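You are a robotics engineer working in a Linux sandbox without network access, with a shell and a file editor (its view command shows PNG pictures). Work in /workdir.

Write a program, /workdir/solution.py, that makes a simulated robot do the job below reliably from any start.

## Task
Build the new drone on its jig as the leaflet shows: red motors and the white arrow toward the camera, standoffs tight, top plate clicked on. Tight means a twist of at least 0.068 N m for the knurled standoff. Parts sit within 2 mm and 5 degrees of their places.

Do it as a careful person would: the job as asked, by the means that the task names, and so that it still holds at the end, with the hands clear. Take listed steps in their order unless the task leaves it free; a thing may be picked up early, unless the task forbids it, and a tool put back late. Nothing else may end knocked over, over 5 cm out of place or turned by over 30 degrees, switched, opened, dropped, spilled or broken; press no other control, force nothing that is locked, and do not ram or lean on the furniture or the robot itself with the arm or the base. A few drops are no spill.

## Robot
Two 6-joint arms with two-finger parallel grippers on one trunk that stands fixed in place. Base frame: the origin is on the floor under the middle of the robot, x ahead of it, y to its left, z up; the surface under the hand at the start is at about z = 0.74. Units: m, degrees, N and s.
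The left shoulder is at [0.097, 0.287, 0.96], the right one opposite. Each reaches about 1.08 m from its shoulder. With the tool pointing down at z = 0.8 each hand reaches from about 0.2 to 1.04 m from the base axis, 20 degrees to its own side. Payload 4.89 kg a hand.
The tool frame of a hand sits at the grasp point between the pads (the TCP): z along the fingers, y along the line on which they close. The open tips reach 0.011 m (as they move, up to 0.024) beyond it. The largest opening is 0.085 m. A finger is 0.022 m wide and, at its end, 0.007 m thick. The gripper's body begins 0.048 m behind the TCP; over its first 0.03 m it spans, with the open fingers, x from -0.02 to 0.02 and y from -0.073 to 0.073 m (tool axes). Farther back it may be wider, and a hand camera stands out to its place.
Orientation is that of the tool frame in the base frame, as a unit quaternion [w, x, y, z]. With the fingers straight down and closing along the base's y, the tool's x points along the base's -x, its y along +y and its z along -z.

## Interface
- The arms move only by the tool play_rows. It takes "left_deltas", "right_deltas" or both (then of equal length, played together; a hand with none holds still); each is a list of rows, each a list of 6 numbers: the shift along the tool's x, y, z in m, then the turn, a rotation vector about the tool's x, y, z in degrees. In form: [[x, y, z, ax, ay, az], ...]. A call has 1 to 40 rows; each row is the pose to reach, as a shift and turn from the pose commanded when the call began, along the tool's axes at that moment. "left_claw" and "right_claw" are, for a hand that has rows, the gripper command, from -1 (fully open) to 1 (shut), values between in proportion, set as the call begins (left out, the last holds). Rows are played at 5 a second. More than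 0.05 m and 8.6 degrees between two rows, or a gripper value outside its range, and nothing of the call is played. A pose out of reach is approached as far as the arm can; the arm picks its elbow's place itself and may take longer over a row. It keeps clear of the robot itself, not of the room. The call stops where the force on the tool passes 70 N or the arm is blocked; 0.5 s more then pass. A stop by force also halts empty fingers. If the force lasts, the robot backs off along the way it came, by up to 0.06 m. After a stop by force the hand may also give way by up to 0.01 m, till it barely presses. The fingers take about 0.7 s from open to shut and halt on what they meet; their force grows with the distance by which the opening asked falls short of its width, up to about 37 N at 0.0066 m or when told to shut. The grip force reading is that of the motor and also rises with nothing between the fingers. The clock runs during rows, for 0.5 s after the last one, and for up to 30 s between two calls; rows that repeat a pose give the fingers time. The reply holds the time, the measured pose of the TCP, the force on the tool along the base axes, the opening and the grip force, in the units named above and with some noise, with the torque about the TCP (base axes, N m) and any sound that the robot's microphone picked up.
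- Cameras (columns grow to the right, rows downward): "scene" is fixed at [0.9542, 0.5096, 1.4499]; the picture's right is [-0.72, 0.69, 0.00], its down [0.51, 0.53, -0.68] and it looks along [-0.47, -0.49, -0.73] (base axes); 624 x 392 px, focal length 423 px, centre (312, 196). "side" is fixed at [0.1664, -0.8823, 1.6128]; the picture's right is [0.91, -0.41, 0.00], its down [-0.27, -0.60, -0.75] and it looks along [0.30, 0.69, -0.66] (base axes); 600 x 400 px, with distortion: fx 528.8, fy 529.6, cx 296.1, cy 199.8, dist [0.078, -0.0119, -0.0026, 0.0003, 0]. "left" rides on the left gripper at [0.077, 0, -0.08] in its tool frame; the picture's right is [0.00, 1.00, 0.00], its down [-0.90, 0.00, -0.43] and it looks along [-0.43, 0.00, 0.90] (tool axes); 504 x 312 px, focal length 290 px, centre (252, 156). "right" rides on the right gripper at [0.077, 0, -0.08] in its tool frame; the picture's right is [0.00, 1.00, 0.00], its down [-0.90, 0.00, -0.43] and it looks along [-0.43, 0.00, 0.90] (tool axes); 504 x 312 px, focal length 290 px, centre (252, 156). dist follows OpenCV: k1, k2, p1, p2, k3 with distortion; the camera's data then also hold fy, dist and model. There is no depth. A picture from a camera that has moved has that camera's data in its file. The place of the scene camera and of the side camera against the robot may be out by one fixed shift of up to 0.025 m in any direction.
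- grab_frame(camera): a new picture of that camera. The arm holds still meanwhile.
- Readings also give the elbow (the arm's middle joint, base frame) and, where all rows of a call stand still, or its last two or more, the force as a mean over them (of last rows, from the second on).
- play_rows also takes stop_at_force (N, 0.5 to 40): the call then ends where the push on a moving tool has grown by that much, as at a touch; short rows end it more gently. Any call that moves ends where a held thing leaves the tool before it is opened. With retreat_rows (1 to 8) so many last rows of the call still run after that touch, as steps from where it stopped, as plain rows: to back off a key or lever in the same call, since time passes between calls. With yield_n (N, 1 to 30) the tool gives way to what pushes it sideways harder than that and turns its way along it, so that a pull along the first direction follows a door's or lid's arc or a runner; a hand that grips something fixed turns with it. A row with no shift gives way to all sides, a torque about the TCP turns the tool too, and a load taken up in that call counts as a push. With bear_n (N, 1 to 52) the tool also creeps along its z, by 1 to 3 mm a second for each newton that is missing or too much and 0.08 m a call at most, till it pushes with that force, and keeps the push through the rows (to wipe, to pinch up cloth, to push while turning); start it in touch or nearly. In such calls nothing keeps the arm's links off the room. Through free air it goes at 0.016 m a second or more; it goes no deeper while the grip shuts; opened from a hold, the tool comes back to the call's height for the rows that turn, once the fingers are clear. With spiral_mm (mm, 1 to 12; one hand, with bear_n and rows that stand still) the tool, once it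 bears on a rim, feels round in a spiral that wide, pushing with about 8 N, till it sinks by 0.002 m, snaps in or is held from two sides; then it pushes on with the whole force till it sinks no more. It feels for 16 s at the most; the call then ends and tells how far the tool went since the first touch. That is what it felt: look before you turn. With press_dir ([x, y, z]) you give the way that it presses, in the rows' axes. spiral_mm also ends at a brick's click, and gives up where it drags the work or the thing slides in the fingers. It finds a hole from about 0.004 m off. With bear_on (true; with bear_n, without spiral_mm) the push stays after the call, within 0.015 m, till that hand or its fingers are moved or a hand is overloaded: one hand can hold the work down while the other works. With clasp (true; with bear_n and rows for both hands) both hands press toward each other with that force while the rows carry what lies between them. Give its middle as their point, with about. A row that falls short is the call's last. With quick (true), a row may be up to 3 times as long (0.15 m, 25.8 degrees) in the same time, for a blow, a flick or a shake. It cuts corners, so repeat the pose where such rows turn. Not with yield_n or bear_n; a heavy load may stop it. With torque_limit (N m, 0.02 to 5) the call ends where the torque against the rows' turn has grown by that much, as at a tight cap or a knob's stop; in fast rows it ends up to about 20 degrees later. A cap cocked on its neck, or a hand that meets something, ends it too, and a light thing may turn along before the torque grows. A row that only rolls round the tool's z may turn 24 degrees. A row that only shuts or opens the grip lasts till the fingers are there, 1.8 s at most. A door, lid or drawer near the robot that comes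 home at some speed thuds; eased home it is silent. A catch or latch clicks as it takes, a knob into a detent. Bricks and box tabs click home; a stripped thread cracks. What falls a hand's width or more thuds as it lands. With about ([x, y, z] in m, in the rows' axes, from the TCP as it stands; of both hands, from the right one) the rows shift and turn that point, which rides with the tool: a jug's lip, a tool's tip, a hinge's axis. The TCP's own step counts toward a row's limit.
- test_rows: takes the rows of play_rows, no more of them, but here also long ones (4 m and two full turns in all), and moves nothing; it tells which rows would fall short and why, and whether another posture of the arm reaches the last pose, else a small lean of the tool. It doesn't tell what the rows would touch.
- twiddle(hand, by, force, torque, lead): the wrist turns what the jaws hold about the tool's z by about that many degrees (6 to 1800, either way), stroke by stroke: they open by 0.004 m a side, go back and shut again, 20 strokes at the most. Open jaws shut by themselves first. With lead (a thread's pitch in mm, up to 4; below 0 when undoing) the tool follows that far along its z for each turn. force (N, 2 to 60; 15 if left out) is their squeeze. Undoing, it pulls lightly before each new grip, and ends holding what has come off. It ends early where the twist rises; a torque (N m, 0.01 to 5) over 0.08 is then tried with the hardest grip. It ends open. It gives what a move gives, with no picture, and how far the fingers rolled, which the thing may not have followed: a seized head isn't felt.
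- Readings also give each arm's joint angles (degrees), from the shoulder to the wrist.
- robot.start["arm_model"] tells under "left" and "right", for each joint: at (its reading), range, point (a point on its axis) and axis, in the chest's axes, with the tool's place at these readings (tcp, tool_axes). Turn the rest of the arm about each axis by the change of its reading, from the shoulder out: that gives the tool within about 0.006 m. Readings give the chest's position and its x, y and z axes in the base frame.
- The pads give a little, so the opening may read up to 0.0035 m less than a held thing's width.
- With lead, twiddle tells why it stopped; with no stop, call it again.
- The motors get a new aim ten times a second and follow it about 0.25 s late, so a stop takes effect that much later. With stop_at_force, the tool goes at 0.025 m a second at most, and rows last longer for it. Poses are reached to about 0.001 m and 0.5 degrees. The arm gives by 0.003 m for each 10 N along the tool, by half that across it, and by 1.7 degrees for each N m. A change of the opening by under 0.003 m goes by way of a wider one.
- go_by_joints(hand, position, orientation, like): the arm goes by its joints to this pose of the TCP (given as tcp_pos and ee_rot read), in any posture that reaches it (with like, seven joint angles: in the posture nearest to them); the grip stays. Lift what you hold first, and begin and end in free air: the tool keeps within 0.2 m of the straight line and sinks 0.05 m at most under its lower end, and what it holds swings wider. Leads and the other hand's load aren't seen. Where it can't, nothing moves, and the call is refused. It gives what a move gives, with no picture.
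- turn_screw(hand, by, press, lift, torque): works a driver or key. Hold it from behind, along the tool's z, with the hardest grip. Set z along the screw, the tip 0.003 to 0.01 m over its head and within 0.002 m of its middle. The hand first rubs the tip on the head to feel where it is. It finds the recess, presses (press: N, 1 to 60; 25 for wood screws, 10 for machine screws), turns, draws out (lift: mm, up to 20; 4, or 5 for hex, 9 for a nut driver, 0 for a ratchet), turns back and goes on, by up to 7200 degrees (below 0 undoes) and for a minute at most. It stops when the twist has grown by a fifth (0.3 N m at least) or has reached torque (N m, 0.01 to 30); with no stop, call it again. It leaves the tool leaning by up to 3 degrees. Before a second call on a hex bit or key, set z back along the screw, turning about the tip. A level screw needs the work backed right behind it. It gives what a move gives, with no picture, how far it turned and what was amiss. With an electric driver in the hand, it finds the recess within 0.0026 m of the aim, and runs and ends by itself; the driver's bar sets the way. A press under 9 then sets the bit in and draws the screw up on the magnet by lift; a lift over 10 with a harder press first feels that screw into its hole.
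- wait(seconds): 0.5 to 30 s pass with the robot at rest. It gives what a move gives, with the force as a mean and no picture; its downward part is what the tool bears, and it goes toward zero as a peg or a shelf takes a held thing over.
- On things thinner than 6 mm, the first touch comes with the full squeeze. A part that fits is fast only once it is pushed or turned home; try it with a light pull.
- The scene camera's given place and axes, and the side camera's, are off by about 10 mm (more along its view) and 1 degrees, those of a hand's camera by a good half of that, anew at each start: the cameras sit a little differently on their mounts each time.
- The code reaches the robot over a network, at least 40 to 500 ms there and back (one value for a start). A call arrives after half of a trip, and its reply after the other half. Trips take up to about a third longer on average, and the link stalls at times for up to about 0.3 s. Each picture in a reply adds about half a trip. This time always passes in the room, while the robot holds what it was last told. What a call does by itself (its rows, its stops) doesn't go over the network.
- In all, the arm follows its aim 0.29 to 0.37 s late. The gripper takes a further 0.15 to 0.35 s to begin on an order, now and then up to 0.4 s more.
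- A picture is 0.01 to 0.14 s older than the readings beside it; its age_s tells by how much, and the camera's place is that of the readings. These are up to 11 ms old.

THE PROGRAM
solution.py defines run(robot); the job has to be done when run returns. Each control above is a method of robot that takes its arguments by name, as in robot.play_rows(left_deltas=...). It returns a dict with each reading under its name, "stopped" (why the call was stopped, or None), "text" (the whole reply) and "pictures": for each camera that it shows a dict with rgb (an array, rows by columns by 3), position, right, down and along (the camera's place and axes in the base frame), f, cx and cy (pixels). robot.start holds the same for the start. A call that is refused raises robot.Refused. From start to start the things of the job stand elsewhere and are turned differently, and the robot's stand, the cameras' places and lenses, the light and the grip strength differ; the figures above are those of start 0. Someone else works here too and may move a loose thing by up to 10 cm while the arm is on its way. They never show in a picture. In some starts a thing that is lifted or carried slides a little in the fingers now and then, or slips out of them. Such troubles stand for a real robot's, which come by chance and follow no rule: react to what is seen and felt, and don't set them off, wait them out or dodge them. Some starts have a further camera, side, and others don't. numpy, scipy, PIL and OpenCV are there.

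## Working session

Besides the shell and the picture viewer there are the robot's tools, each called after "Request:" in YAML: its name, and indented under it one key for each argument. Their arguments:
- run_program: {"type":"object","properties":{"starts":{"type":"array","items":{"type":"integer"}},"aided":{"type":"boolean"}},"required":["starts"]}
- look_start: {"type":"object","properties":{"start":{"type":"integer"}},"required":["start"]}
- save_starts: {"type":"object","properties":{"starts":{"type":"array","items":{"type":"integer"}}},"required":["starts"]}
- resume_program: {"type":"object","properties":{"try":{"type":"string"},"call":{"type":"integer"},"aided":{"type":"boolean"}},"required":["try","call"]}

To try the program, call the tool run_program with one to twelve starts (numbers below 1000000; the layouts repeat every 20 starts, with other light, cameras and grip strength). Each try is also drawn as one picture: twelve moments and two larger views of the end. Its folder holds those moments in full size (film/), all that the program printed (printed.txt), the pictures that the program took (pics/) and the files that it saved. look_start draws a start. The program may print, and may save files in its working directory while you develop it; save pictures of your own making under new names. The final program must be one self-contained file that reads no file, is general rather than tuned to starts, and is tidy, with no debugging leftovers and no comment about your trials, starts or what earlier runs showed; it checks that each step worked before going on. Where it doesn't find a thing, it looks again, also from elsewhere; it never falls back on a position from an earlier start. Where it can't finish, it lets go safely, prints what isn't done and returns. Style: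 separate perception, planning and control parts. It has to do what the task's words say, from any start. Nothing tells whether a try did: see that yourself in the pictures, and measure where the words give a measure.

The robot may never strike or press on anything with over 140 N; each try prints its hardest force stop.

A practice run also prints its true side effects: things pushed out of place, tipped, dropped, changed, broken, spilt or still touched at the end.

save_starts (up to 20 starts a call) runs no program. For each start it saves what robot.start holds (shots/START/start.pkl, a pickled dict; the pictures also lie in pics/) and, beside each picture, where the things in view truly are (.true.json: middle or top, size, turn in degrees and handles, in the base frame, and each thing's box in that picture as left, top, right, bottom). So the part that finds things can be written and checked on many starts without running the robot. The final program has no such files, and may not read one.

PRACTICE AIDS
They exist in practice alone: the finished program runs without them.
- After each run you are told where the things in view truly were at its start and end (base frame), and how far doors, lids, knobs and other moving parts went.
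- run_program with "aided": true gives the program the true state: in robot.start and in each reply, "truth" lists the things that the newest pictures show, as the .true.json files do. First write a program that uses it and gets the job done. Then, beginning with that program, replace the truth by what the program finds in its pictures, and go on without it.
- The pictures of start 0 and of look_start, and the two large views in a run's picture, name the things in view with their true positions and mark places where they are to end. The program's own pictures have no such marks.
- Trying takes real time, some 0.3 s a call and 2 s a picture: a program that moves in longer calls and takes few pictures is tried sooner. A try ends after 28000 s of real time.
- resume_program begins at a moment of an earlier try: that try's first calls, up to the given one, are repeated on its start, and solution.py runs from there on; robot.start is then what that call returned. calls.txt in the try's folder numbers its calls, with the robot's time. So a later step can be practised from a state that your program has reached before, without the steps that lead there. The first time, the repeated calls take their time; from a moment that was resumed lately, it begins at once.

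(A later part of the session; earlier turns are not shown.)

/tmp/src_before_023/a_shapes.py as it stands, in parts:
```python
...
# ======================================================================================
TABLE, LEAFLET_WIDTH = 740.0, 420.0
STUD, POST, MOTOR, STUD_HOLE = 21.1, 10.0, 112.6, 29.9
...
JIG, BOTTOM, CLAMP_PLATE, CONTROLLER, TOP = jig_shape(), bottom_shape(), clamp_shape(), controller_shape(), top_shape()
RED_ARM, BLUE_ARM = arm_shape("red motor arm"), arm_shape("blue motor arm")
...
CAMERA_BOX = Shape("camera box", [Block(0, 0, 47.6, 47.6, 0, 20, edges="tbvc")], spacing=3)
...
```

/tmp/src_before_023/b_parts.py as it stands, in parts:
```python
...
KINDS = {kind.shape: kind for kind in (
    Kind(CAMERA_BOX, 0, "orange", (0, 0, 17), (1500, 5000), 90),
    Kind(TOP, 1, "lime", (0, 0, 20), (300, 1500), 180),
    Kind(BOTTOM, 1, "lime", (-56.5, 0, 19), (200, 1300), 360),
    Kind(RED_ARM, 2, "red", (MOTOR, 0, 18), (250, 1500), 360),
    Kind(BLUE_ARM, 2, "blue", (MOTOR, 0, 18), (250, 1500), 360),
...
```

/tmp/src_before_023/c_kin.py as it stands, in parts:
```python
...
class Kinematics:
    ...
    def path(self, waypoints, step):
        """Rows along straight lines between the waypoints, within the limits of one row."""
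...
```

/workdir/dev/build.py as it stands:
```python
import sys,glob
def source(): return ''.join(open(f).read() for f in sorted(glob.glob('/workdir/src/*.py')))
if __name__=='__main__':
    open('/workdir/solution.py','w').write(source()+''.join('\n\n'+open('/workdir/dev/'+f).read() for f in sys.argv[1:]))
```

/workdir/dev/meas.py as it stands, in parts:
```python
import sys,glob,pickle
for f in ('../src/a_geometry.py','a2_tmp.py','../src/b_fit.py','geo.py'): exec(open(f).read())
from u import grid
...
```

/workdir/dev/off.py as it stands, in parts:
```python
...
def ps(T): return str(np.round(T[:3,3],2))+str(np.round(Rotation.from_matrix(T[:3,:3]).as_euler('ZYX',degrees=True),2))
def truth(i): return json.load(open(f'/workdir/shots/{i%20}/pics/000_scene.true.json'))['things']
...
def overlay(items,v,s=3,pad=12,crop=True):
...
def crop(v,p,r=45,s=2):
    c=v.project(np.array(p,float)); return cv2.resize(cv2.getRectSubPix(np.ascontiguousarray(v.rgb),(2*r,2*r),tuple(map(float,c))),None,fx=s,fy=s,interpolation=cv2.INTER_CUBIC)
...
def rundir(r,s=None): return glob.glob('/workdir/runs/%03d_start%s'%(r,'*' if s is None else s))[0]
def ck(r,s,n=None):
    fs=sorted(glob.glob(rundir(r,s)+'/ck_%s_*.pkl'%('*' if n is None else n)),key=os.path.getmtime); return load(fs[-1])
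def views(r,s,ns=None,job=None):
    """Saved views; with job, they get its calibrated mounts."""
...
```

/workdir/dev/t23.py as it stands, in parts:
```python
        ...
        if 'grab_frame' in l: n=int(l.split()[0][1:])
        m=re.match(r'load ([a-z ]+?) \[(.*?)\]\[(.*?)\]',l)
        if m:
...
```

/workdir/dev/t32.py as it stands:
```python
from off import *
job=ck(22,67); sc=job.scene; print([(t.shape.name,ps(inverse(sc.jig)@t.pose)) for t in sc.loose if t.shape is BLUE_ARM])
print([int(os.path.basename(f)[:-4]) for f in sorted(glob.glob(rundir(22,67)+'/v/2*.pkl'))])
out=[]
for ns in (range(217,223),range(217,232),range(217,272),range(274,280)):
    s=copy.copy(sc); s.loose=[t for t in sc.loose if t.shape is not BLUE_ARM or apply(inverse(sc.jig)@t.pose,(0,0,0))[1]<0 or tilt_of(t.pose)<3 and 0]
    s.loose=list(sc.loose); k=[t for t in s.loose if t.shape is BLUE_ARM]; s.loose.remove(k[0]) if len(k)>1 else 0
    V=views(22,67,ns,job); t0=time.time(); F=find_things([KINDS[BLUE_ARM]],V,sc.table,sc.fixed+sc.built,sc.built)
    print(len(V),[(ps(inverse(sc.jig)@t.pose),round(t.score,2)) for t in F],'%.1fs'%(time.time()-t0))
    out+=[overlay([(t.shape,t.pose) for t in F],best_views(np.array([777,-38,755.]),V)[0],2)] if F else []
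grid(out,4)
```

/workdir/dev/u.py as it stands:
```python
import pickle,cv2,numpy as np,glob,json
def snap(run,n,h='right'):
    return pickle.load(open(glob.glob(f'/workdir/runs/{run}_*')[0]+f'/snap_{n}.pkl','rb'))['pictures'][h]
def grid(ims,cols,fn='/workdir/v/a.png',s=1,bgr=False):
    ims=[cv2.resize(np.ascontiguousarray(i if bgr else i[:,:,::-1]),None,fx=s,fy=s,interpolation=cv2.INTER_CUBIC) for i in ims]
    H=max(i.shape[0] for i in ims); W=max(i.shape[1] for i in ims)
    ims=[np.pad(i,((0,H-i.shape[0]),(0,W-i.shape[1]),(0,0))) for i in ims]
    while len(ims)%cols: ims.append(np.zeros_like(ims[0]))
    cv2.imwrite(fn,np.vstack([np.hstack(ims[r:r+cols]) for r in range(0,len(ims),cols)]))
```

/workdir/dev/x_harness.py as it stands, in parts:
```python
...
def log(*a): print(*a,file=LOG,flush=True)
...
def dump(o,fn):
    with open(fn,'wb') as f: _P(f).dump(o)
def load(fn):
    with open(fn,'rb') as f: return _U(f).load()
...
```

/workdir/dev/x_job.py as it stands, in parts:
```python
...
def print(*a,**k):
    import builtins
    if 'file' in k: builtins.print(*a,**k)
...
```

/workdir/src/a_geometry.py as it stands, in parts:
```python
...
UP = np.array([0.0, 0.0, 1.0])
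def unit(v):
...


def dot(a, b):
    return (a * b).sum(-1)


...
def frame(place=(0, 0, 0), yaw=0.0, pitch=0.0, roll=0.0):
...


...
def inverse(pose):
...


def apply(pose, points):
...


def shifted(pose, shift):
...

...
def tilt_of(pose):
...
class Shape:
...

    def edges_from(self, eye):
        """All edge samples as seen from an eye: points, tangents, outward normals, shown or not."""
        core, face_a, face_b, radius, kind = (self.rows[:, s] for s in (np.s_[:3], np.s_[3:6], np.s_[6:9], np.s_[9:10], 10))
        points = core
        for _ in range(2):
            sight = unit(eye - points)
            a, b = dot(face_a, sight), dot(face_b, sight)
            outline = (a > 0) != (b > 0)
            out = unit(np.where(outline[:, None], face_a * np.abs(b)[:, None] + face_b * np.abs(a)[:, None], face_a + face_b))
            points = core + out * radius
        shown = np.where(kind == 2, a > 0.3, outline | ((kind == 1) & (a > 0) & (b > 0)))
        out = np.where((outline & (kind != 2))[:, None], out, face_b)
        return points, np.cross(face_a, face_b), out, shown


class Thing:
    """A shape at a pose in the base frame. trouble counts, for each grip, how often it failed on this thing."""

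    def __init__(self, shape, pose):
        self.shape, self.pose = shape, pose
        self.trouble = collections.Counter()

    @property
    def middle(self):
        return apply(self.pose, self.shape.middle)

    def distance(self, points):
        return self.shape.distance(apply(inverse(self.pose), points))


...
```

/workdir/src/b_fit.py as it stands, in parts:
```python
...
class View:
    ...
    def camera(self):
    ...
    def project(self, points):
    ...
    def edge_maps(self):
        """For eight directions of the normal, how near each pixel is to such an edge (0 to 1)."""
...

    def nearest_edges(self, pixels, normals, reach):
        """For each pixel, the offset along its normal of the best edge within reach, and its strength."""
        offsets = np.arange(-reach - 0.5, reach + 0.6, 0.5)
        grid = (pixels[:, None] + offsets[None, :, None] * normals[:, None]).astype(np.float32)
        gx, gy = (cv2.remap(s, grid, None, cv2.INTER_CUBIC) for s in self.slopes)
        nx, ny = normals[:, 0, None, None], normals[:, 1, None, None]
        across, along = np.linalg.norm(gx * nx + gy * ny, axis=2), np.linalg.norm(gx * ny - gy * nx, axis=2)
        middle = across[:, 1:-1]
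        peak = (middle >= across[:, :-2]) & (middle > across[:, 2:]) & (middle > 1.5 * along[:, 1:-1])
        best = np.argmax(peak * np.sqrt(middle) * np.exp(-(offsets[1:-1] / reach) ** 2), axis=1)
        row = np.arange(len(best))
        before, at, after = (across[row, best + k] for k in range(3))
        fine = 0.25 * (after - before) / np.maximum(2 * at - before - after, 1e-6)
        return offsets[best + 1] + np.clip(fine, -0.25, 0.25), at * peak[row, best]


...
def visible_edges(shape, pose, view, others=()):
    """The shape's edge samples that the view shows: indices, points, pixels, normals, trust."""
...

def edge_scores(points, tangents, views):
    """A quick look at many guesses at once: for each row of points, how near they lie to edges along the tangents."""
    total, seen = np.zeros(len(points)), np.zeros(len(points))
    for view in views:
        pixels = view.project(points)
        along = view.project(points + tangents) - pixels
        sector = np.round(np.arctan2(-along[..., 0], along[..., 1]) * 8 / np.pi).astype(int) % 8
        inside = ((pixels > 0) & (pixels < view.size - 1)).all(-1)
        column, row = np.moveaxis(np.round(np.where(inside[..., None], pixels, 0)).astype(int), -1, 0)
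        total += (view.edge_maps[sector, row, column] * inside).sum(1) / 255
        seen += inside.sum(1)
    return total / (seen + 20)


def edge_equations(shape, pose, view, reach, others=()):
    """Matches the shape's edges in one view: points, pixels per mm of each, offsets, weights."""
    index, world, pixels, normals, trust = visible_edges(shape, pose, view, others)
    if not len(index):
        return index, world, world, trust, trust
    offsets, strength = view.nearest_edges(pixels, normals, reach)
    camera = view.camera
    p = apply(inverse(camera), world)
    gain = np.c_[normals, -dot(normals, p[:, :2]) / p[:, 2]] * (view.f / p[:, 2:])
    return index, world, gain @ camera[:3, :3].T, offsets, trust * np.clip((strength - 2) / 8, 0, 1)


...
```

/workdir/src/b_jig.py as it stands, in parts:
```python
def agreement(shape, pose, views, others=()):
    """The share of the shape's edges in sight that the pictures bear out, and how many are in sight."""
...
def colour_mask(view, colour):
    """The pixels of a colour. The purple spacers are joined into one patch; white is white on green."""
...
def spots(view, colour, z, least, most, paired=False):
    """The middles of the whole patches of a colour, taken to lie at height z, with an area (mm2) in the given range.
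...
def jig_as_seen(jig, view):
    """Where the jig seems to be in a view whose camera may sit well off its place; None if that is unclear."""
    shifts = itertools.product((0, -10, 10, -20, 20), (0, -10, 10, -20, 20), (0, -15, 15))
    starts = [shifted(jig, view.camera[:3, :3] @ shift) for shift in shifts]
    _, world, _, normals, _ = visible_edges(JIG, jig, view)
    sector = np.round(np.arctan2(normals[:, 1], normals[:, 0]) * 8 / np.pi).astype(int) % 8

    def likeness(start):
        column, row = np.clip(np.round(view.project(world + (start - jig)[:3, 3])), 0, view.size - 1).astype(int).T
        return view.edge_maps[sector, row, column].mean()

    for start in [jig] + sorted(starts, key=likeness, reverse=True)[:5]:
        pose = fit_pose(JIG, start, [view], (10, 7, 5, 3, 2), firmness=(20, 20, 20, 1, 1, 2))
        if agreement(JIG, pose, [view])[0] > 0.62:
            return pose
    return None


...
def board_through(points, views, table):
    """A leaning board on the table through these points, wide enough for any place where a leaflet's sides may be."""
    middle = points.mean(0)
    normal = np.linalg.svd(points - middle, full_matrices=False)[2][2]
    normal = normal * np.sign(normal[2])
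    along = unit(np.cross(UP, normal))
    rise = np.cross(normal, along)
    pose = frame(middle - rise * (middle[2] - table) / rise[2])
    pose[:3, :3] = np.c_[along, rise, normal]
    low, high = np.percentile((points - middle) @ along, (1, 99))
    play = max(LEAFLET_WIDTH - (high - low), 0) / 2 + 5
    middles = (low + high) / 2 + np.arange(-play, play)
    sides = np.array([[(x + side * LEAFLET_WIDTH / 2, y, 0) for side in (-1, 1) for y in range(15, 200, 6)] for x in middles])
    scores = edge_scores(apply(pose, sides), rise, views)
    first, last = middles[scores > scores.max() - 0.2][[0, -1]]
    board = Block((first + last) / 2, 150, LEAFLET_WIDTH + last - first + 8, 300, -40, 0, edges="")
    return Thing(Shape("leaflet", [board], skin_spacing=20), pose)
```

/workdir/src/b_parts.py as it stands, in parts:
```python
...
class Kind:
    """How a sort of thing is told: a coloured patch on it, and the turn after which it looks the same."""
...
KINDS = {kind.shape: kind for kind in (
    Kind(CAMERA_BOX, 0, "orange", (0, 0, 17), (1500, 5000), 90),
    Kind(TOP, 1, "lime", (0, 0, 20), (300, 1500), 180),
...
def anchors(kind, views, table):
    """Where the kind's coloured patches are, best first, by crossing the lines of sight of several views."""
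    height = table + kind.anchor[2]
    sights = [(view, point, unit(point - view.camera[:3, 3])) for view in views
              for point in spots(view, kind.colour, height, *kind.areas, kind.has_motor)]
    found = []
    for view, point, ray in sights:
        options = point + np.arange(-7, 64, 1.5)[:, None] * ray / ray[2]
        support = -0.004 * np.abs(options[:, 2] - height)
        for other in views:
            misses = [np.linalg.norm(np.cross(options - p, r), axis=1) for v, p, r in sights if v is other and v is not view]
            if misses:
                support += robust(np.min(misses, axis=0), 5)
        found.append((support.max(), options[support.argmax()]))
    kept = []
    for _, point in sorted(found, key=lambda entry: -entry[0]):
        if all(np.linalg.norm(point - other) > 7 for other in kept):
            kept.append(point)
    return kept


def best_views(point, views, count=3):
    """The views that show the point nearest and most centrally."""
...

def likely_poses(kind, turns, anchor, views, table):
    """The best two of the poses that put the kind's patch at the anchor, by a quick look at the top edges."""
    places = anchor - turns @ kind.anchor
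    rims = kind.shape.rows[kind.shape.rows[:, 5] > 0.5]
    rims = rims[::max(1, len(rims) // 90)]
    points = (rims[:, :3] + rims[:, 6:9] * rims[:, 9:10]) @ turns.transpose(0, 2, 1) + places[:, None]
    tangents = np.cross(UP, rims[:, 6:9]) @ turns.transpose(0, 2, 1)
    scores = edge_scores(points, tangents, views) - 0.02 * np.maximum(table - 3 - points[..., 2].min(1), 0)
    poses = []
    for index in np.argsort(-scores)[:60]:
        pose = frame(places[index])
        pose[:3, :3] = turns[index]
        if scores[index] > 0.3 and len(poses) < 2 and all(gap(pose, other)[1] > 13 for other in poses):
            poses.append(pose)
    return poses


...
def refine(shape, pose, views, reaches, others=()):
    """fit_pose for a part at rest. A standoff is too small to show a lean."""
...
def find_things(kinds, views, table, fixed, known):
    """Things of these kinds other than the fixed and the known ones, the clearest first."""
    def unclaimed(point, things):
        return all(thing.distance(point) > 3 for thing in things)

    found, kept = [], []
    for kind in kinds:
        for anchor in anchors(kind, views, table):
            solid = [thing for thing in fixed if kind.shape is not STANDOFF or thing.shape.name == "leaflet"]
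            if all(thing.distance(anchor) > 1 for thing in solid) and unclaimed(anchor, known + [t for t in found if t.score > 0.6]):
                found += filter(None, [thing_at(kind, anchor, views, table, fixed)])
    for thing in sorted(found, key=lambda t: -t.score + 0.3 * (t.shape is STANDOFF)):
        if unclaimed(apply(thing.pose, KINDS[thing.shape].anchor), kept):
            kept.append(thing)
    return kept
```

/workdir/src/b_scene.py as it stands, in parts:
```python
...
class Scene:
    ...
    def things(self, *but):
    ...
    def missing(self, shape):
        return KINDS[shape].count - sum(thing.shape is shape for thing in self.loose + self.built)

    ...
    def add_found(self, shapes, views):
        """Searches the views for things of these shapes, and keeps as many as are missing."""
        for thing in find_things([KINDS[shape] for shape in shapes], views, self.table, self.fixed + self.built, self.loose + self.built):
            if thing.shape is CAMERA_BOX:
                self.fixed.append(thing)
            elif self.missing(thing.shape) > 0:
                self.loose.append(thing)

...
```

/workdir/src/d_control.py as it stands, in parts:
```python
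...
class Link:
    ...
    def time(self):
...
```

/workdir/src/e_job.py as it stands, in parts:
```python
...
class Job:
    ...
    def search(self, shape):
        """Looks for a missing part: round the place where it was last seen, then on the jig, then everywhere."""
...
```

View /workdir/v/a.png

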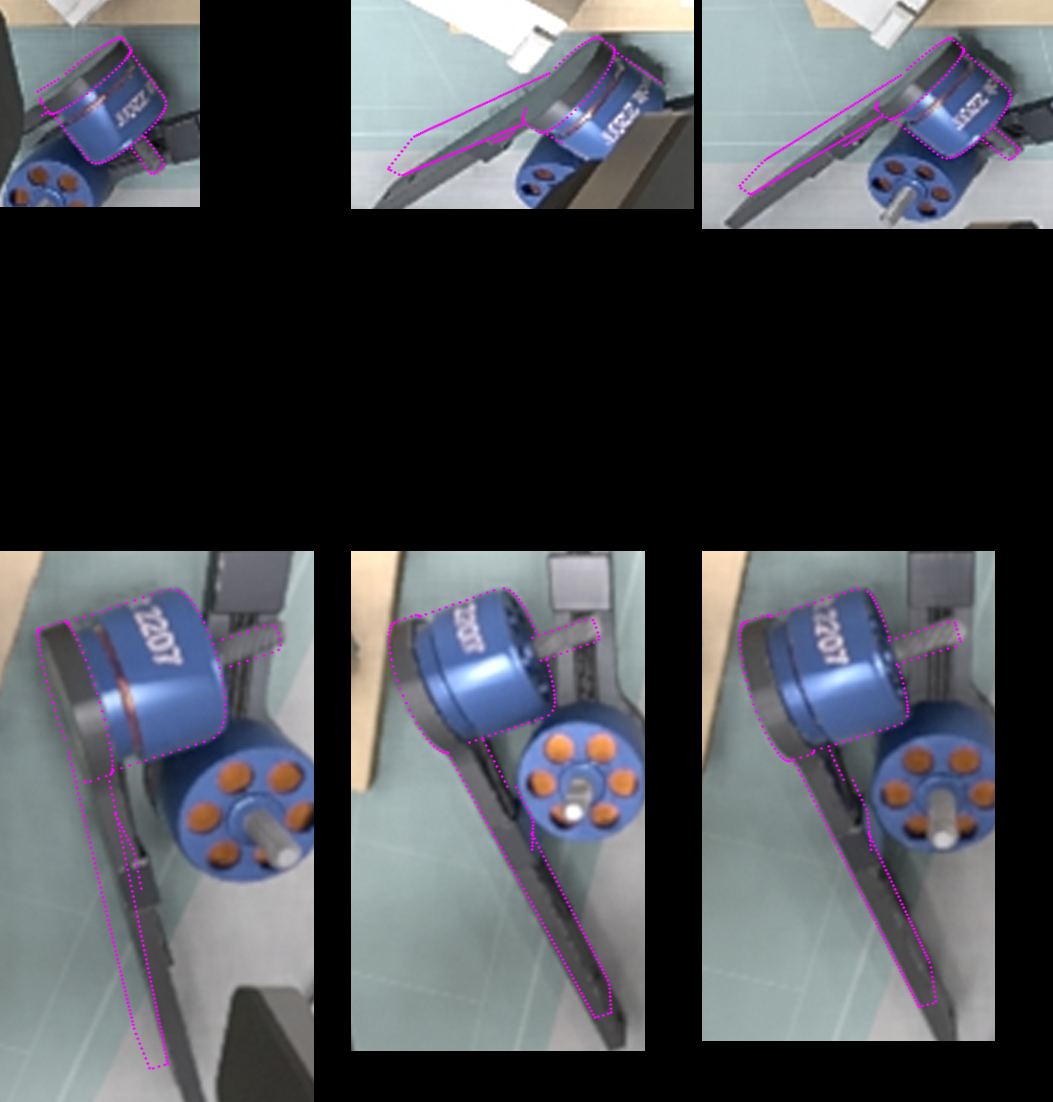

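```bash
cd /workdir/dev; cat > t33.py <<'E'
from off import *
job=ck(22,67); sc=job.scene; k=KINDS[BLUE_ARM]; fixed=sc.fixed+sc.built
V=views(22,67,range(217,232),job); a=apply(sc.jig,(128,-64,17)); B=best_views(a,V)
V2=views(22,67,[275,277,279],job)
best=None
for y in (124,127,130):
  for p in (-8,-4,0):
    R=frame(yaw=y,pitch=p,roll=92); q=shifted(R,a-apply(R,(MOTOR,0,15)))
    q=refine(BLUE_ARM,q,B+V2,(5,3,3,2,2),fixed); s=agreement(BLUE_ARM,q,B+V2,fixed)[0]
    if not best or s>best[0]: best=s,q
q=best[1]; print(ps(inverse(sc.jig)@q),[round(agreement(BLUE_ARM,q,[v],fixed)[0],2) for v in B+V2],'anchor in arm frame',apply(inverse(q),a))
pickle.dump(q,open('/tmp/q67.pkl','wb'))
grid([overlay([(BLUE_ARM,q)],v,3) for v in B+V2],6)
turns=k.turns(ROLLED); d=np.degrees(Rotation.from_matrix(turns@q[:3,:3].T).magnitude())
for name,sel in (('top',lambda r:r[:,5]>.5),('both',lambda r:abs(r[:,5])>.5),('bottom',lambda r:r[:,5]<-.5)):
  for anc in (18,15):
    rims=k.shape.rows[sel(k.shape.rows)]; rims=rims[::max(1,len(rims)//90)]
    pts=(rims[:,:3]+rims[:,6:9]*rims[:,9:10])@turns.transpose(0,2,1)+(a-turns@(MOTOR,0,anc))[:,None]; tg=np.cross(UP,rims[:,6:9])@turns.transpose(0,2,1)
    s=edge_scores(pts,tg,B)-0.02*np.maximum(sc.table-3-pts[...,2].min(1),0); o=np.argsort(-s); r=np.flatnonzero(d[o]<14)[0]; print(name,anc,'rank',r,round(s[o[r]],2),round(s[o[0]],2))
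E
python3 t33.py
```

```text
[ 180.98 -164.85    5.07][125.65  -4.75  92.29] [0.64, 0.7, 0.73, 0.67, 0.69, 0.74] anchor in arm frame [113.42409879   3.17939218  15.61047216]
top 18 rank 5 0.48 0.51
top 15 rank 16 0.46 0.5
both 18 rank 0 0.51 0.51
both 15 rank 0 0.5 0.5
bottom 18 rank 0 0.57 0.57
bottom 15 rank 3 0.56 0.57
```

View /workdir/v/a.png

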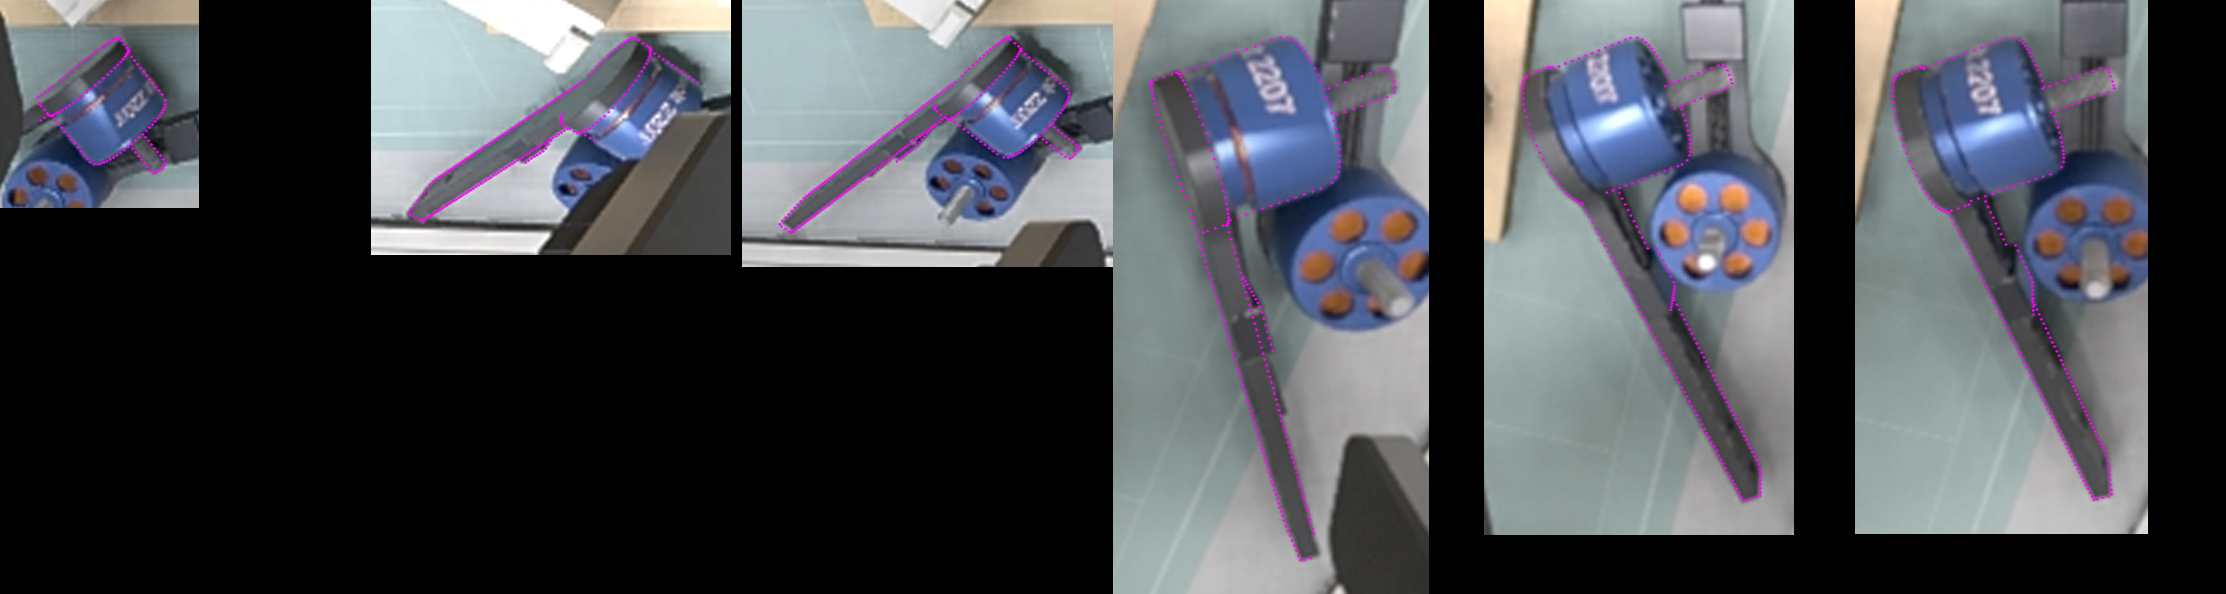

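```bash
cd /workdir; python3 - <<'E'
def sub(f,a,b,n=1):
    s=open('src/'+f).read(); assert s.count(a)>=1,(f,a); open('src/'+f,'w').write(s.replace(a,b) if n==0 else s.replace(a,b,n))
s=open('src/a_geometry.py').read(); a=s.index('    def edges_from('); b=s.index('class Thing:')
s=s[:a]+'''    def edges_from(self, eye, every=1):
        """The edge samples as seen from an eye, or from each of several: points, tangents, outward normals, shown or not."""
        core, face_a, face_b, radius, kind = (self.rows[::every, s] for s in (np.s_[:3], np.s_[3:6], np.s_[6:9], np.s_[9:10], np.s_[10:11]))
        points = core
        for _ in range(2 if every == 1 else 1):
            sight = unit(eye - points)
            a, b = dot(face_a, sight)[..., None], dot(face_b, sight)[..., None]
            outline = (a > 0) != (b > 0)
            out = unit(np.where(outline, face_a * np.abs(b) + face_b * np.abs(a), face_a + face_b))
            points = core + out * radius
        shown = np.where(kind == 2, a > 0.3, outline | ((kind == 1) & (a > 0) & (b > 0)))
        return points, np.cross(face_a, face_b), np.where(outline & (kind != 2), out, face_b), shown[..., 0]


'''+s[b:]
open('src/a_geometry.py','w').write(s)
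s=open('src/b_fit.py').read(); a=s.index('def edge_scores('); b=s.index('def edge_equations(')
s=s[:a]+s[b:]
s=s.replace('''    def nearest_edges(''','''    def quick_look(self, points, tangents, shown=True):
        """For each row of points: how many of them lie on an edge along their tangent, and how many are in the picture."""
        pixels = self.project(points)
        along = self.project(points + tangents) - pixels
        sector = np.round(np.arctan2(-along[..., 0], along[..., 1]) * 8 / np.pi).astype(int) % 8
        inside = ((pixels > 0) & (pixels < self.size - 1)).all(-1) & shown
        column, row = np.moveaxis(np.round(np.where(inside[..., None], pixels, 0)).astype(int), -1, 0)
        return np.array([(self.edge_maps[sector, row, column] * inside).sum(-1) / 255, inside.sum(-1)])

    def nearest_edges(''')
open('src/b_fit.py','w').write(s)
sub('b_jig.py','''    scores = edge_scores(apply(pose, sides), rise, views)
''','''    matched, seen = sum(view.quick_look(apply(pose, sides), rise) for view in views)
    scores = matched / (seen + 20)
''')
sub('b_jig.py','''    shifts = itertools.product((0, -10, 10, -20, 20), (0, -10, 10, -20, 20), (0, -15, 15))
    starts = [shifted(jig, view.camera[:3, :3] @ shift) for shift in shifts]
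    _, world, _, normals, _ = visible_edges(JIG, jig, view)
    sector = np.round(np.arctan2(normals[:, 1], normals[:, 0]) * 8 / np.pi).astype(int) % 8

    def likeness(start):
        column, row = np.clip(np.round(view.project(world + (start - jig)[:3, 3])), 0, view.size - 1).astype(int).T
        return view.edge_maps[sector, row, column].mean()

    for start in [jig] + sorted(starts, key=likeness, reverse=True)[:5]:
''','''    shifts = np.array(list(itertools.product(range(-20, 21, 10), range(-20, 21, 10), (-15, 0, 15)))) @ view.camera[:3, :3].T
    index, world, *_ = visible_edges(JIG, jig, view)
    tangents = np.cross(JIG.rows[index, 3:6], JIG.rows[index, 6:9]) @ jig[:3, :3].T
    matched, _ = view.quick_look(world + shifts[:, None], tangents)
    for start in [jig] + [shifted(jig, shift) for shift in shifts[np.argsort(-matched)[:5]]]:
''')
s=open('src/b_parts.py').read(); a=s.index('def likely_poses('); b=s.index('    poses = []\n    for index in np.argsort')
s=s[:a]+'''def likely_poses(kind, turns, anchor, views, table):
    """The best few of the poses that put the kind's patch at the anchor, by a quick look at their outlines."""
    places, matched, seen = anchor - turns @ kind.anchor, 0, 0
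    for view in views:
        eyes = (view.camera[:3, 3] - places)[:, None] @ turns
        points, tangents, _, shown = kind.shape.edges_from(eyes, max(2, len(kind.shape.rows) // 150))
        points = points @ turns.transpose(0, 2, 1) + places[:, None]
        matched, seen = view.quick_look(points, tangents @ turns.transpose(0, 2, 1), shown) + [matched + 0 * places[:, 0], seen + 0 * places[:, 0]]
    scores = matched / (seen + 20) - 0.02 * np.maximum(table - 3 - points[..., 2].min(1), 0)
'''+s[b:]
s=s.replace('''    places, matched, seen = anchor - turns @ kind.anchor, 0, 0
''','''    places, counts = anchor - turns @ kind.anchor, 0
''').replace('''        matched, seen = view.quick_look(points, tangents @ turns.transpose(0, 2, 1), shown) + [matched + 0 * places[:, 0], seen + 0 * places[:, 0]]
    scores = matched / (seen + 20)''','''        counts = counts + view.quick_look(points, tangents @ turns.transpose(0, 2, 1), shown)
    scores = counts[0] / (counts[1] + 20)''').replace('len(poses) < 2 and','len(poses) < 3 and').replace('[:60]','[:100]')
open('src/b_parts.py','w').write(s)
E
cd dev; python3 t32.py | tail -4; cat > t34.py <<'E'
# survey perception against the lists of earlier runs
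from off import *
L=[(22,s) for s in range(60,72) if s!=62]+[(19,s) for s in (26,29,40,41,42,50,52,53,54,55,58,59)]+[(18,int(d.split('start')[-1])) for d in glob.glob('/workdir/runs/018_start*')]
for r,s in L[int(sys.argv[1])::2]:
    f=sorted(glob.glob(rundir(r,s)+'/ck_*.pkl'),key=lambda f:int(f.split('_')[-2]))[0]; job=load(f); n=int(f.split('_')[-2]); V=views(r,s,range(n),job)[1:]
    old=job.scene; sc=copy.copy(old); sc.loose=[]; sc.fixed=[t for t in old.fixed if t.shape is not CAMERA_BOX]; t0=time.time(); sc.add_found(KINDS,V)
    bad=[(t.shape.name,ps(inverse(sc.jig)@t.pose),round(t.score,2)) for t in sc.loose if not any(o.shape is t.shape and np.linalg.norm(o.middle-t.middle)<3 and abs(tilt_of(o.pose)-tilt_of(t.pose))<4 for o in old.loose)]
    ag=[round(agreement(JIG,sc.jig,[v for v in V if v.side==side],old.loose)[0],2) for side in('left','right')]
    print(r,s,len(sc.loose),len(old.loose),len(sc.fixed),len(old.fixed),'min %.2f'%min(t.score for t in sc.loose),bad,'%.0fs'%(time.time()-t0),ag,flush=True)
E
(timeout 560 python3 t34.py 0 > /tmp/a0 2>&1 & timeout 560 python3 t34.py 1 > /tmp/a1 2>&1; wait); cat /tmp/a0 /tmp/a1
```

```text
2 [('[121.02  26.48  -0.4 ][-73.71   0.15  -0.04]', 0.83)] 5.8s
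6 [('[120.9   26.51  -0.27][-73.61   0.36  -0.23]', 0.8), ('[ 181.79 -165.89    4.36][125.61  -4.27  92.94]', 0.73)] 7.9s
25 [('[121.16  26.6   -0.5 ][-73.88  -0.07   0.11]', 0.76), ('[ 180.94 -164.72    6.24][125.86  -4.89  92.43]', 0.7), ('[ 175.84 -159.2    15.52][126.19  -8.83  91.73]', 0.47)] 15.1s
3 [('[ 180.99 -164.58    5.64][125.64  -4.75  91.83]', 0.72), ('[121.31  26.83  -0.54][-73.74  -0.1    0.1 ]', 0.72)] 12.6s
Still running in the background as job /tmp/bash_jobs.1000/9285faa87a4b (pid 6311).
```

```bash
sleep 5; cat /tmp/a0 /tmp/a1; ps aux | grep t34 | head -3
```

```text
22 60 12 12 6 6 min 0.75 [] 132s [0.83, 0.83]
22 63 12 12 6 6 min 0.70 [] 106s [0.8, 0.8]
22 65 12 12 6 6 min 0.70 [] 109s [0.83, 0.79]
22 67 12 12 6 6 min 0.74 [] 70s [0.8, 0.77]
22 69 12 12 6 6 min 0.63 [] 140s [0.77, 0.81]
22 61 12 12 6 6 min 0.71 [] 88s [0.76, 0.79]
22 64 12 12 6 6 min 0.72 [] 110s [0.82, 0.81]
22 66 12 12 6 6 min 0.67 [] 74s [0.81, 0.8]
22 68 12 12 6 6 min 0.69 [('bottom plate', '[923.77 657.05  19.92][-157.28  -13.96   -8.32]', 0.69)] 72s [0.79, 0.82]
22 70 11 11 6 6 min 0.70 [] 52s [0.83, 0.82]
19 26 12 12 6 6 min 0.65 [] 114s [0.77, 0.82]
agent     6354  0.0  0.0   4320  2640 ?        S    02:24   0:00 grep t34
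```

```bash
cd /workdir/dev; cat > t35.py <<'E'
from off import *
r,s=map(int,sys.argv[1:3])
f=sorted(glob.glob(rundir(r,s)+'/ck_*.pkl'),key=lambda f:int(f.split('_')[-2]))[0]; job=load(f); n=int(f.split('_')[-2]); V=views(r,s,range(n),job)[1:]
old=job.scene; sc=copy.copy(old); sc.loose=[]; sc.fixed=[t for t in old.fixed if t.shape is not CAMERA_BOX]
_t=thing_at
import builtins
def thing_at(kind,anchor,*a):
    t0=time.time(); r=_t(kind,anchor,*a); builtins.print(kind.shape.name[:6],np.round(apply(inverse(sc.jig),anchor)),r and round(r.score,2),'%.1fs'%(time.time()-t0),end=' | ',flush=True); return r
t0=time.time(); sc.add_found(KINDS,V); builtins.print(time.time()-t0)
E
(python3 t35.py 22 68 > /tmp/a0 & python3 t35.py 22 64 >/tmp/a1; wait); cat /tmp/a0 /tmp/a1
```

```text
81.23883628845215
123.92846465110779
```

```bash
cd /workdir/dev; sed -i 's/^_t=thing_at/import off; _t=off.thing_at/; s/^t0=time.time(); sc.add/off.thing_at=thing_at; t0=time.time(); sc.add/' t35.py; (python3 t35.py 22 68 > /tmp/a0 & python3 t35.py 22 64 >/tmp/a1; wait); cat /tmp/a0 /tmp/a1 | sed 's/  */ /g'
```

```text
camera [-91. 375. 18.] 0.91 0.1s | top pl [ -63. -248. 18.] 0.73 1.9s | top pl [-81. 268. 19.] None 0.7s | top pl [1026. 33. 20.] None 1.6s | top pl [974. 676. 20.] 0.6 0.6s | bottom [-81. 268. 20.] 0.67 2.0s | bottom [1030. 32. 20.] None 2.1s | bottom [978. 679. 20.] 0.69 1.0s | red mo [ 65. -177. 16.] 0.81 0.3s | red mo [140. 169. 16.] 0.85 0.4s | red mo [931. -5. 18.] None 7.3s | red mo [974. 40. 18.] None 6.1s | red mo [941. 240. 18.] None 7.0s | red mo [881. 570. 18.] None 2.6s | red mo [1014. 770. 18.] None 0.0s | red mo [1080. 820. 18.] None 0.0s | blue m [ 19. 129. 16.] 0.82 0.4s | blue m [ 217. -236. 14.] 0.84 0.2s | clamp [225. 135. 61.] None 0.5s | clamp [-201. -119. 2.]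 0.82 0.2s | clamp [332. 135. 4.] None 0.4s | clamp [333. 252. 4.] None 0.3s | clamp [535. -92. 4.] None 0.7s | clamp [ 531. -196. 4.] None 0.4s | clamp [628. 98. 4.] None 0.4s | clamp [614. 429. 4.] None 0.4s | flight [-136. 87. 11.] 0.8 0.3s | flight [ 87. -135. 10.] None 1.1s | flight [ 82. -137. 17.] None 1.0s | flight [ 83. -129. 26.] None 1.3s | flight [ 118. -210. 28.] None 1.1s | flight [ 64. -135. 53.] None 1.3s | flight [-138. 77. 52.] None 1.2s | flight [-145. 74. 16.] None 1.4s | flight [ 82. -99. 71.] None 1.0s | flight [78. -8. 70.] None 1.0s | flight [148. 85. 4.] None 1.0s | flight [-11. 134. 10.] None 1.3s | flight [ 94. 102. 11.] None 1.2s | flight [111. 1. 11.] None 1.4s | flight [-72. 133. 11.] None 1.1s | flight [-178. -147. 11.] None 1.0s | flight [-222. -145. 11.] None 1.3s | flight [-131. -217. 11.] None 1.0s | stando [-63. -34. 23.] 0.92 0.2s | stando [-49. 3. 24.] 0.88 0.2s | stando [ 74. 220. 14.] 0.73 0.4s | stando [-219. 21. 14.] 0.81 0.1s | 62.19078826904297
camera [-89. 376. 16.] 0.88 0.2s | top pl [ -59. -193. 18.] 0.76 0.4s | top pl [-154. 275. 24.] None 0.9s | top pl [914. 166. 20.] None 1.0s | top pl [1028. 268. 20.] None 1.0s | top pl [1057. -159. 20.] None 1.0s | bottom [-154. 275. 24.] 0.77 0.2s | bottom [918. 165. 20.] None 1.8s | bottom [1032. 269. 20.] None 1.3s | bottom [1061. -161. 20.] None 1.5s | bottom [1069. -441. 20.] None 0.5s | red mo [ 113. -230. 16.] 0.8 0.2s | red mo [ 12. 378. 17.] 0.84 0.2s | red mo [839. 110. 18.] None 7.5s | red mo [939. 233. 18.] None 6.1s | red mo [1004. 242. 18.] None 7.2s | red mo [939. 145. 18.] None 5.6s | red mo [1017. -33. 18.] None 6.9s | red mo [949. -21. 18.] None 6.4s | red mo [944. -86. 18.] None 6.7s | red mo [1072. 41. 18.] None 6.2s | red mo [1061. 316. 18.] None 4.4s | red mo [ 962.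 -456. 18.] None 2.3s | blue m [130. -75. 16.] 0.83 0.4s | blue m [-94. 137. 14.] 0.9 0.5s | clamp [-215. -51. -4.] 0.84 0.2s | clamp [-103. 146. -4.] None 0.4s | clamp [311. 70. 4.] None 0.3s | clamp [ 323. -133. 4.] None 0.3s | clamp [572. 200. 4.] None 0.3s | clamp [576. 324. 4.] None 0.3s | clamp [580. 1. 4.] None 0.7s | flight [-161. -183. 11.] 0.88 0.1s | flight [112. 11. 14.] None 1.4s | flight [118. -38. 13.] None 1.3s | flight [117. -32. 20.] None 1.5s | flight [ -62. -174. 4.] None 1.0s | flight [-163. 223. 37.] 0.47 1.7s | flight [79. 80. 28.] None 1.6s | flight [127. -35. 23.] None 1.0s | flight [104. -24. 23.] None 1.0s | flight [-63. 150. 19.] None 1.2s | flight [-165. 166. 68.] None 1.1s | flight [-159. 138. 4.] None 1.1s | flight [137. 194. 11.] None 1.1s | flight [161. 211. 11.] None 1.5s | flight [-87. 130. 40.] None 1.3s | flight [-157. -144. 11.] None 1.0s | flight [ 91. -106. 11.] None 1.2s | flight [159. 186. 11.] None 1.0s | flight [-133. -140. 11.] None 1.1s | flight [-178. 208. 11.] None 1.3s | flight [ 134. -108. 11.] None 1.1s | flight [-210. -81. 11.] None 1.0s | flight [ 157. -162. 11.] None 1.2s | flight [-14. 174. 11.] None 1.0s | flight [-222. -22. 11.] None 0.9s | stando [142. 58. 12.] 0.9 0.2s | stando [-150. -110. 16.] 0.94 0.2s | stando [-22. 277. 14.] 0.72 0.4s | stando [ 41. -268. 18.] 0.81 0.2s | 106.6362714767456
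```

```bash
cd /workdir; python3 - <<'E'
def sub(f,a,b,n=1):
    s=open('src/'+f).read(); assert s.count(a)>=1,(f,a); open('src/'+f,'w').write(s.replace(a,b) if n==0 else s.replace(a,b,n))
sub('b_parts.py','''for point in spots(view, kind.colour, height, *kind.areas, kind.has_motor)]''','''for point in spots(view, kind.colour, height, *kind.areas, kind.has_motor) if np.hypot(*point[:2]) < REACH]''')
sub('a_shapes.py','TABLE, LEAFLET_WIDTH = 740.0, 420.0','TABLE, REACH, LEAFLET_WIDTH = 740.0, 1100.0, 420.0')
sub('b_parts.py','''        for anchor in anchors(kind, views, table):
            solid =''','''        for anchor in anchors(kind, views, table):
            if sum(thing.shape is kind.shape for thing in known + [t for t in found if t.score > 0.72]) >= kind.count:
                break
            solid =''')
sub('b_parts.py','Kind(CAMERA_BOX, 0,','Kind(CAMERA_BOX, 1,')
sub('b_scene.py','''        return KINDS[shape].count - sum(thing.shape is shape for thing in self.loose + self.built)''','''        return KINDS[shape].count - sum(thing.shape is shape for thing in self.things())''')
sub('b_scene.py','''            if thing.shape is CAMERA_BOX:
                self.fixed.append(thing)
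            elif self.missing(thing.shape) > 0:
                self.loose.append(thing)''','''            if self.missing(thing.shape) > 0:
                (self.fixed if thing.shape is CAMERA_BOX else self.loose).append(thing)''')
E
cd dev; (timeout 560 python3 t34.py 0 > /tmp/a0 2>&1 & timeout 560 python3 t34.py 1 > /tmp/a1 2>&1; wait); cat /tmp/a0 /tmp/a1
```

```text
22 60 12 12 6 6 min 0.75 [] 12s [0.83, 0.83]
22 63 12 12 6 6 min 0.70 [] 10s [0.8, 0.8]
22 65 12 12 6 6 min 0.70 [] 26s [0.83, 0.79]
22 67 12 12 6 6 min 0.74 [] 25s [0.8, 0.77]
22 69 12 12 6 6 min 0.63 [] 33s [0.77, 0.81]
22 71 12 12 6 6 min 0.66 [] 17s [0.84, 0.8]
19 29 12 12 6 6 min 0.64 [] 20s [0.76, 0.82]
19 41 12 12 6 6 min 0.74 [] 19s [0.83, 0.81]
19 50 12 12 6 6 min 0.70 [] 17s [0.81, 0.83]
19 53 12 12 6 6 min 0.66 [] 11s [0.81, 0.81]
19 55 12 12 6 6 min 0.70 [] 24s [0.78, 0.81]
19 59 11 11 6 6 min 0.72 [] 53s [0.84, 0.81]
18 29 12 12 6 6 min 0.64 [] 29s [0.77, 0.82]
18 21 12 12 6 6 min 0.70 [] 10s [0.81, 0.82]
18 39 11 11 6 6 min 0.73 [] 38s [0.79, 0.84]
18 30 12 12 6 6 min 0.65 [] 54s [0.83, 0.82]
18 27 12 12 6 6 min 0.75 [] 11s [0.85, 0.84]
18 35 12 12 6 6 min 0.70 [] 32s [0.8, 0.81]
22 61 12 12 6 6 min 0.71 [] 24s [0.76, 0.79]
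22 64 12 12 6 6 min 0.72 [] 8s [0.82, 0.81]
22 66 12 12 6 6 min 0.67 [] 22s [0.81, 0.8]
22 68 12 12 6 6 min 0.67 [] 12s [0.79, 0.82]
22 70 11 11 6 6 min 0.70 [] 20s [0.83, 0.82]
19 26 12 12 6 6 min 0.65 [] 17s [0.77, 0.82]
19 40 12 12 6 6 min 0.73 [] 18s [0.84, 0.79]
19 42 12 12 6 6 min 0.68 [] 14s [0.81, 0.82]
19 52 12 12 6 6 min 0.59 [] 23s [0.79, 0.81]
19 54 12 12 6 6 min 0.71 [] 12s [0.79, 0.81]
19 58 12 12 6 6 min 0.67 [] 43s [0.77, 0.82]
18 31 12 12 6 6 min 0.64 [] 20s [0.82, 0.84]
18 32 12 12 6 6 min 0.59 [] 27s [0.83, 0.83]
18 24 12 12 6 6 min 0.75 [] 19s [0.81, 0.83]
18 36 12 12 5 5 min 0.46 [] 14s [0.74, 0.82]
18 26 12 12 6 6 min 0.63 [] 24s [0.77, 0.83]
18 37 12 12 6 6 min 0.68 [] 18s [0.8, 0.82]
```

```bash
cd /workdir; for d in runs/022_start70 runs/019_start59 runs/019_start50 runs/018_start39; do echo $d; grep -E "MISSING|SEARCH|^found standoff" $d/log.txt | cut -c1-200; done; python3 - <<'E'
import sys; sys.path.insert(0,'dev')
from off import *
for i in (10,19):
    T=truth(i); J=np.array([x for x in T if x['name']=='camera box'][0]['centre'])*1000+[90,-375,-10]
    print(i,[(t['name'][:9],np.round(np.array(t['centre'])*1000-J).tolist(),t.get('tilt')) for t in T if t['name'].split()[-1] in('standoff','plate','arm','controller')])
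E
```

```text
runs/022_start70
found standoff [122.79 123.62   0.04][-0.04 -0.    0.  ] 0.93
found standoff [-213.42  -42.3     0.  ][-0.04 -0.   -0.  ] 0.89
found standoff [ -86.19 -289.91    0.03][-0.04  0.   -0.  ] 0.86
found standoff [-144.66  181.06    0.06][-0.04 -0.   -0.  ] 0.86
jig [645.8   50.23 740.02][0.04 0.   0.  ] ['jig', 'rack', 'stand', 'block', 'leaflet', 'camera box'] MISSING ['clamp plate']
SEARCH clamp plate None
runs/019_start59
found standoff [-116.74 -287.06    0.04][ 0.02 -0.   -0.  ] 0.88
found standoff [-127.77   68.59    0.02][0.02 0.   0.  ] 0.84
found standoff [-152.    -56.51    0.04][0.02 0.   0.  ] 0.83
found standoff [-227.24   32.86    0.  ][ 0.02 -0.   -0.  ] 0.72
jig [545.88  -0.04 739.89][-0.02  0.    0.  ] ['jig', 'rack', 'stand', 'block', 'leaflet', 'camera box'] MISSING ['flight controller']
SEARCH flight controller None
runs/019_start50
found standoff [122.76 123.84   0.05][ 0.01 -0.    0.  ] 0.91
found standoff [-213.68  -42.34   -0.03][ 0.01 -0.   -0.  ] 0.90
found standoff [ -86.27 -290.23    0.07][ 0.01 -0.    0.  ] 0.89
found standoff [-144.92  180.98    0.04][ 0.01 -0.   -0.  ] 0.83
jig [645.96  49.97 739.59][-0.01  0.    0.  ] ['jig', 'rack', 'stand', 'block', 'leaflet', 'camera box'] MISSING []
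runs/018_start39
found standoff [-152.    -56.5     0.08][-0.02  0.    0.  ] 0.85
found standoff [-116.59 -287.08    0.01][-0.02 -0.   -0.  ] 0.85
found standoff [-227.75   32.38    0.05][-0.02 -0.   -0.  ] 0.84
found standoff [-127.39   68.69   -0.  ][-0.02  0.   -0.  ] 0.83
jig [545.89  -0.03 739.87][0.02 0.   0.  ] ['jig', 'rack', 'stand', 'block', 'leaflet', 'camera box'] MISSING ['flight controller']
10 [('bottom pl', [-61.0, 217.0, 24.0], 10), ('red motor', [27.0, -194.0, 20.0], 0), ('red motor', [131.0, -19.0, 20.0], 0), ('blue moto', [-222.0, 137.0, 20.0], 0), ('blue moto', [120.0, -213.0, 20.0], 0), ('clamp pla', [-160.0, -245.0, 19.0], 0), ('flight co', [-199.0, -273.0, 5.0], 0), ('knurled s', [-145.0, 181.0, 12.0], 0), ('knurled s', [-214.0, -43.0, 12.0], 0), ('knurled s', [-86.0, -290.0, 12.0], 0), ('knurled s', [123.0, 124.0, 12.0], 0), ('top plate', [-154.0, -129.0, 11.0], 0)]
19 [('bottom pl', [-212.0, 227.0, 12.0], 0), ('red motor', [-26.0, -228.0, 20.0], 0), ('red motor', [-77.0, 149.0, 20.0], 0), ('blue moto', [175.0, 337.0, 20.0], 0), ('blue moto', [44.0, 212.0, 20.0], 0), ('clamp pla', [-185.0, -129.0, 18.0], 0), ('knurled s', [-152.0, -56.0, 12.0], 0), ('knurled s', [-127.0, 69.0, 12.0], 0), ('knurled s', [-228.0, 32.0, 12.0], 0), ('knurled s', [-117.0, -287.0, 12.0], 0), ('top plate', [103.0, -143.0, 12.0], 1)]
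```

```bash
cd /workdir; grep -E "^found (flight|clamp)" runs/022_start70/log.txt runs/019_start59/log.txt | cut -c1-200; cd dev; cat > t36.py <<'E'
from off import *
import re
out=[]
for r,s,sh in ((22,70,CLAMP_PLATE),(19,59,CONTROLLER)):
    f=sorted(glob.glob(rundir(r,s)+'/ck_*.pkl'),key=lambda f:int(f.split('_')[-2]))[0]; job=load(f); n=int(f.split('_')[-2]); V=views(r,s,range(n),job)[1:]
    l=[l for l in open(rundir(r,s)+'/log.txt') if l.startswith('found '+sh.name)][-1]; p=apply(job.scene.jig,np.array(re.search(r'\[(.*?)\]',l)[1].split(),float))+UP*5
    B=best_views(p,V,4); out+=[crop(v,p,60,3) for v in B]; k=KINDS[sh]
    print([ [np.round(q-p).tolist() for q in spots(v,k.colour,p[2],1,1e5) if np.linalg.norm(q-p)<50] for v in B])
    out+=[cv2.resize(cv2.getRectSubPix(colour_mask(v,k.colour)[...,None].repeat(3,2)*255,(120,120),tuple(map(float,v.project(p)))),None,fx=3,fy=3) for v in B[:1]]
grid(out,5)
E
python3 t36.py
```

```text
runs/022_start70/log.txt:found flight controller [-199.99 -272.28    1.41][-80.03   2.69  -1.59] 0.81
runs/022_start70/log.txt:found clamp plate [-160.04 -244.38   12.83][89.87 -0.64  1.25] 0.84
runs/019_start59/log.txt:found clamp plate [-184.67 -129.49    9.44][18.05  0.03 -1.15] 0.83
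runs/019_start59/log.txt:found flight controller [-189.5  -128.07   -0.6 ][97.97  0.2  -0.61] 0.83
[[[-1.0, 0.0, 0.0]], [[-0.0, -10.0, 0.0]]]
[[[-24.0, 12.0, 0.0], [-9.0, -25.0, 0.0], [31.0, -18.0, 0.0]], [[-27.0, 11.0, 0.0], [-12.0, -30.0, 0.0], [34.0, -15.0, 0.0]], [[-23.0, 10.0, 0.0], [-8.0, -34.0, 0.0], [2.0, -36.0, 0.0], [20.0, 25.0, 0.0]], [[-28.0, 10.0, 0.0], [-10.0, -36.0, 0.0], [13.0, 28.0, 0.0], [22.0, 27.0, 0.0], [32.0, -22.0, 0.0]]]
```

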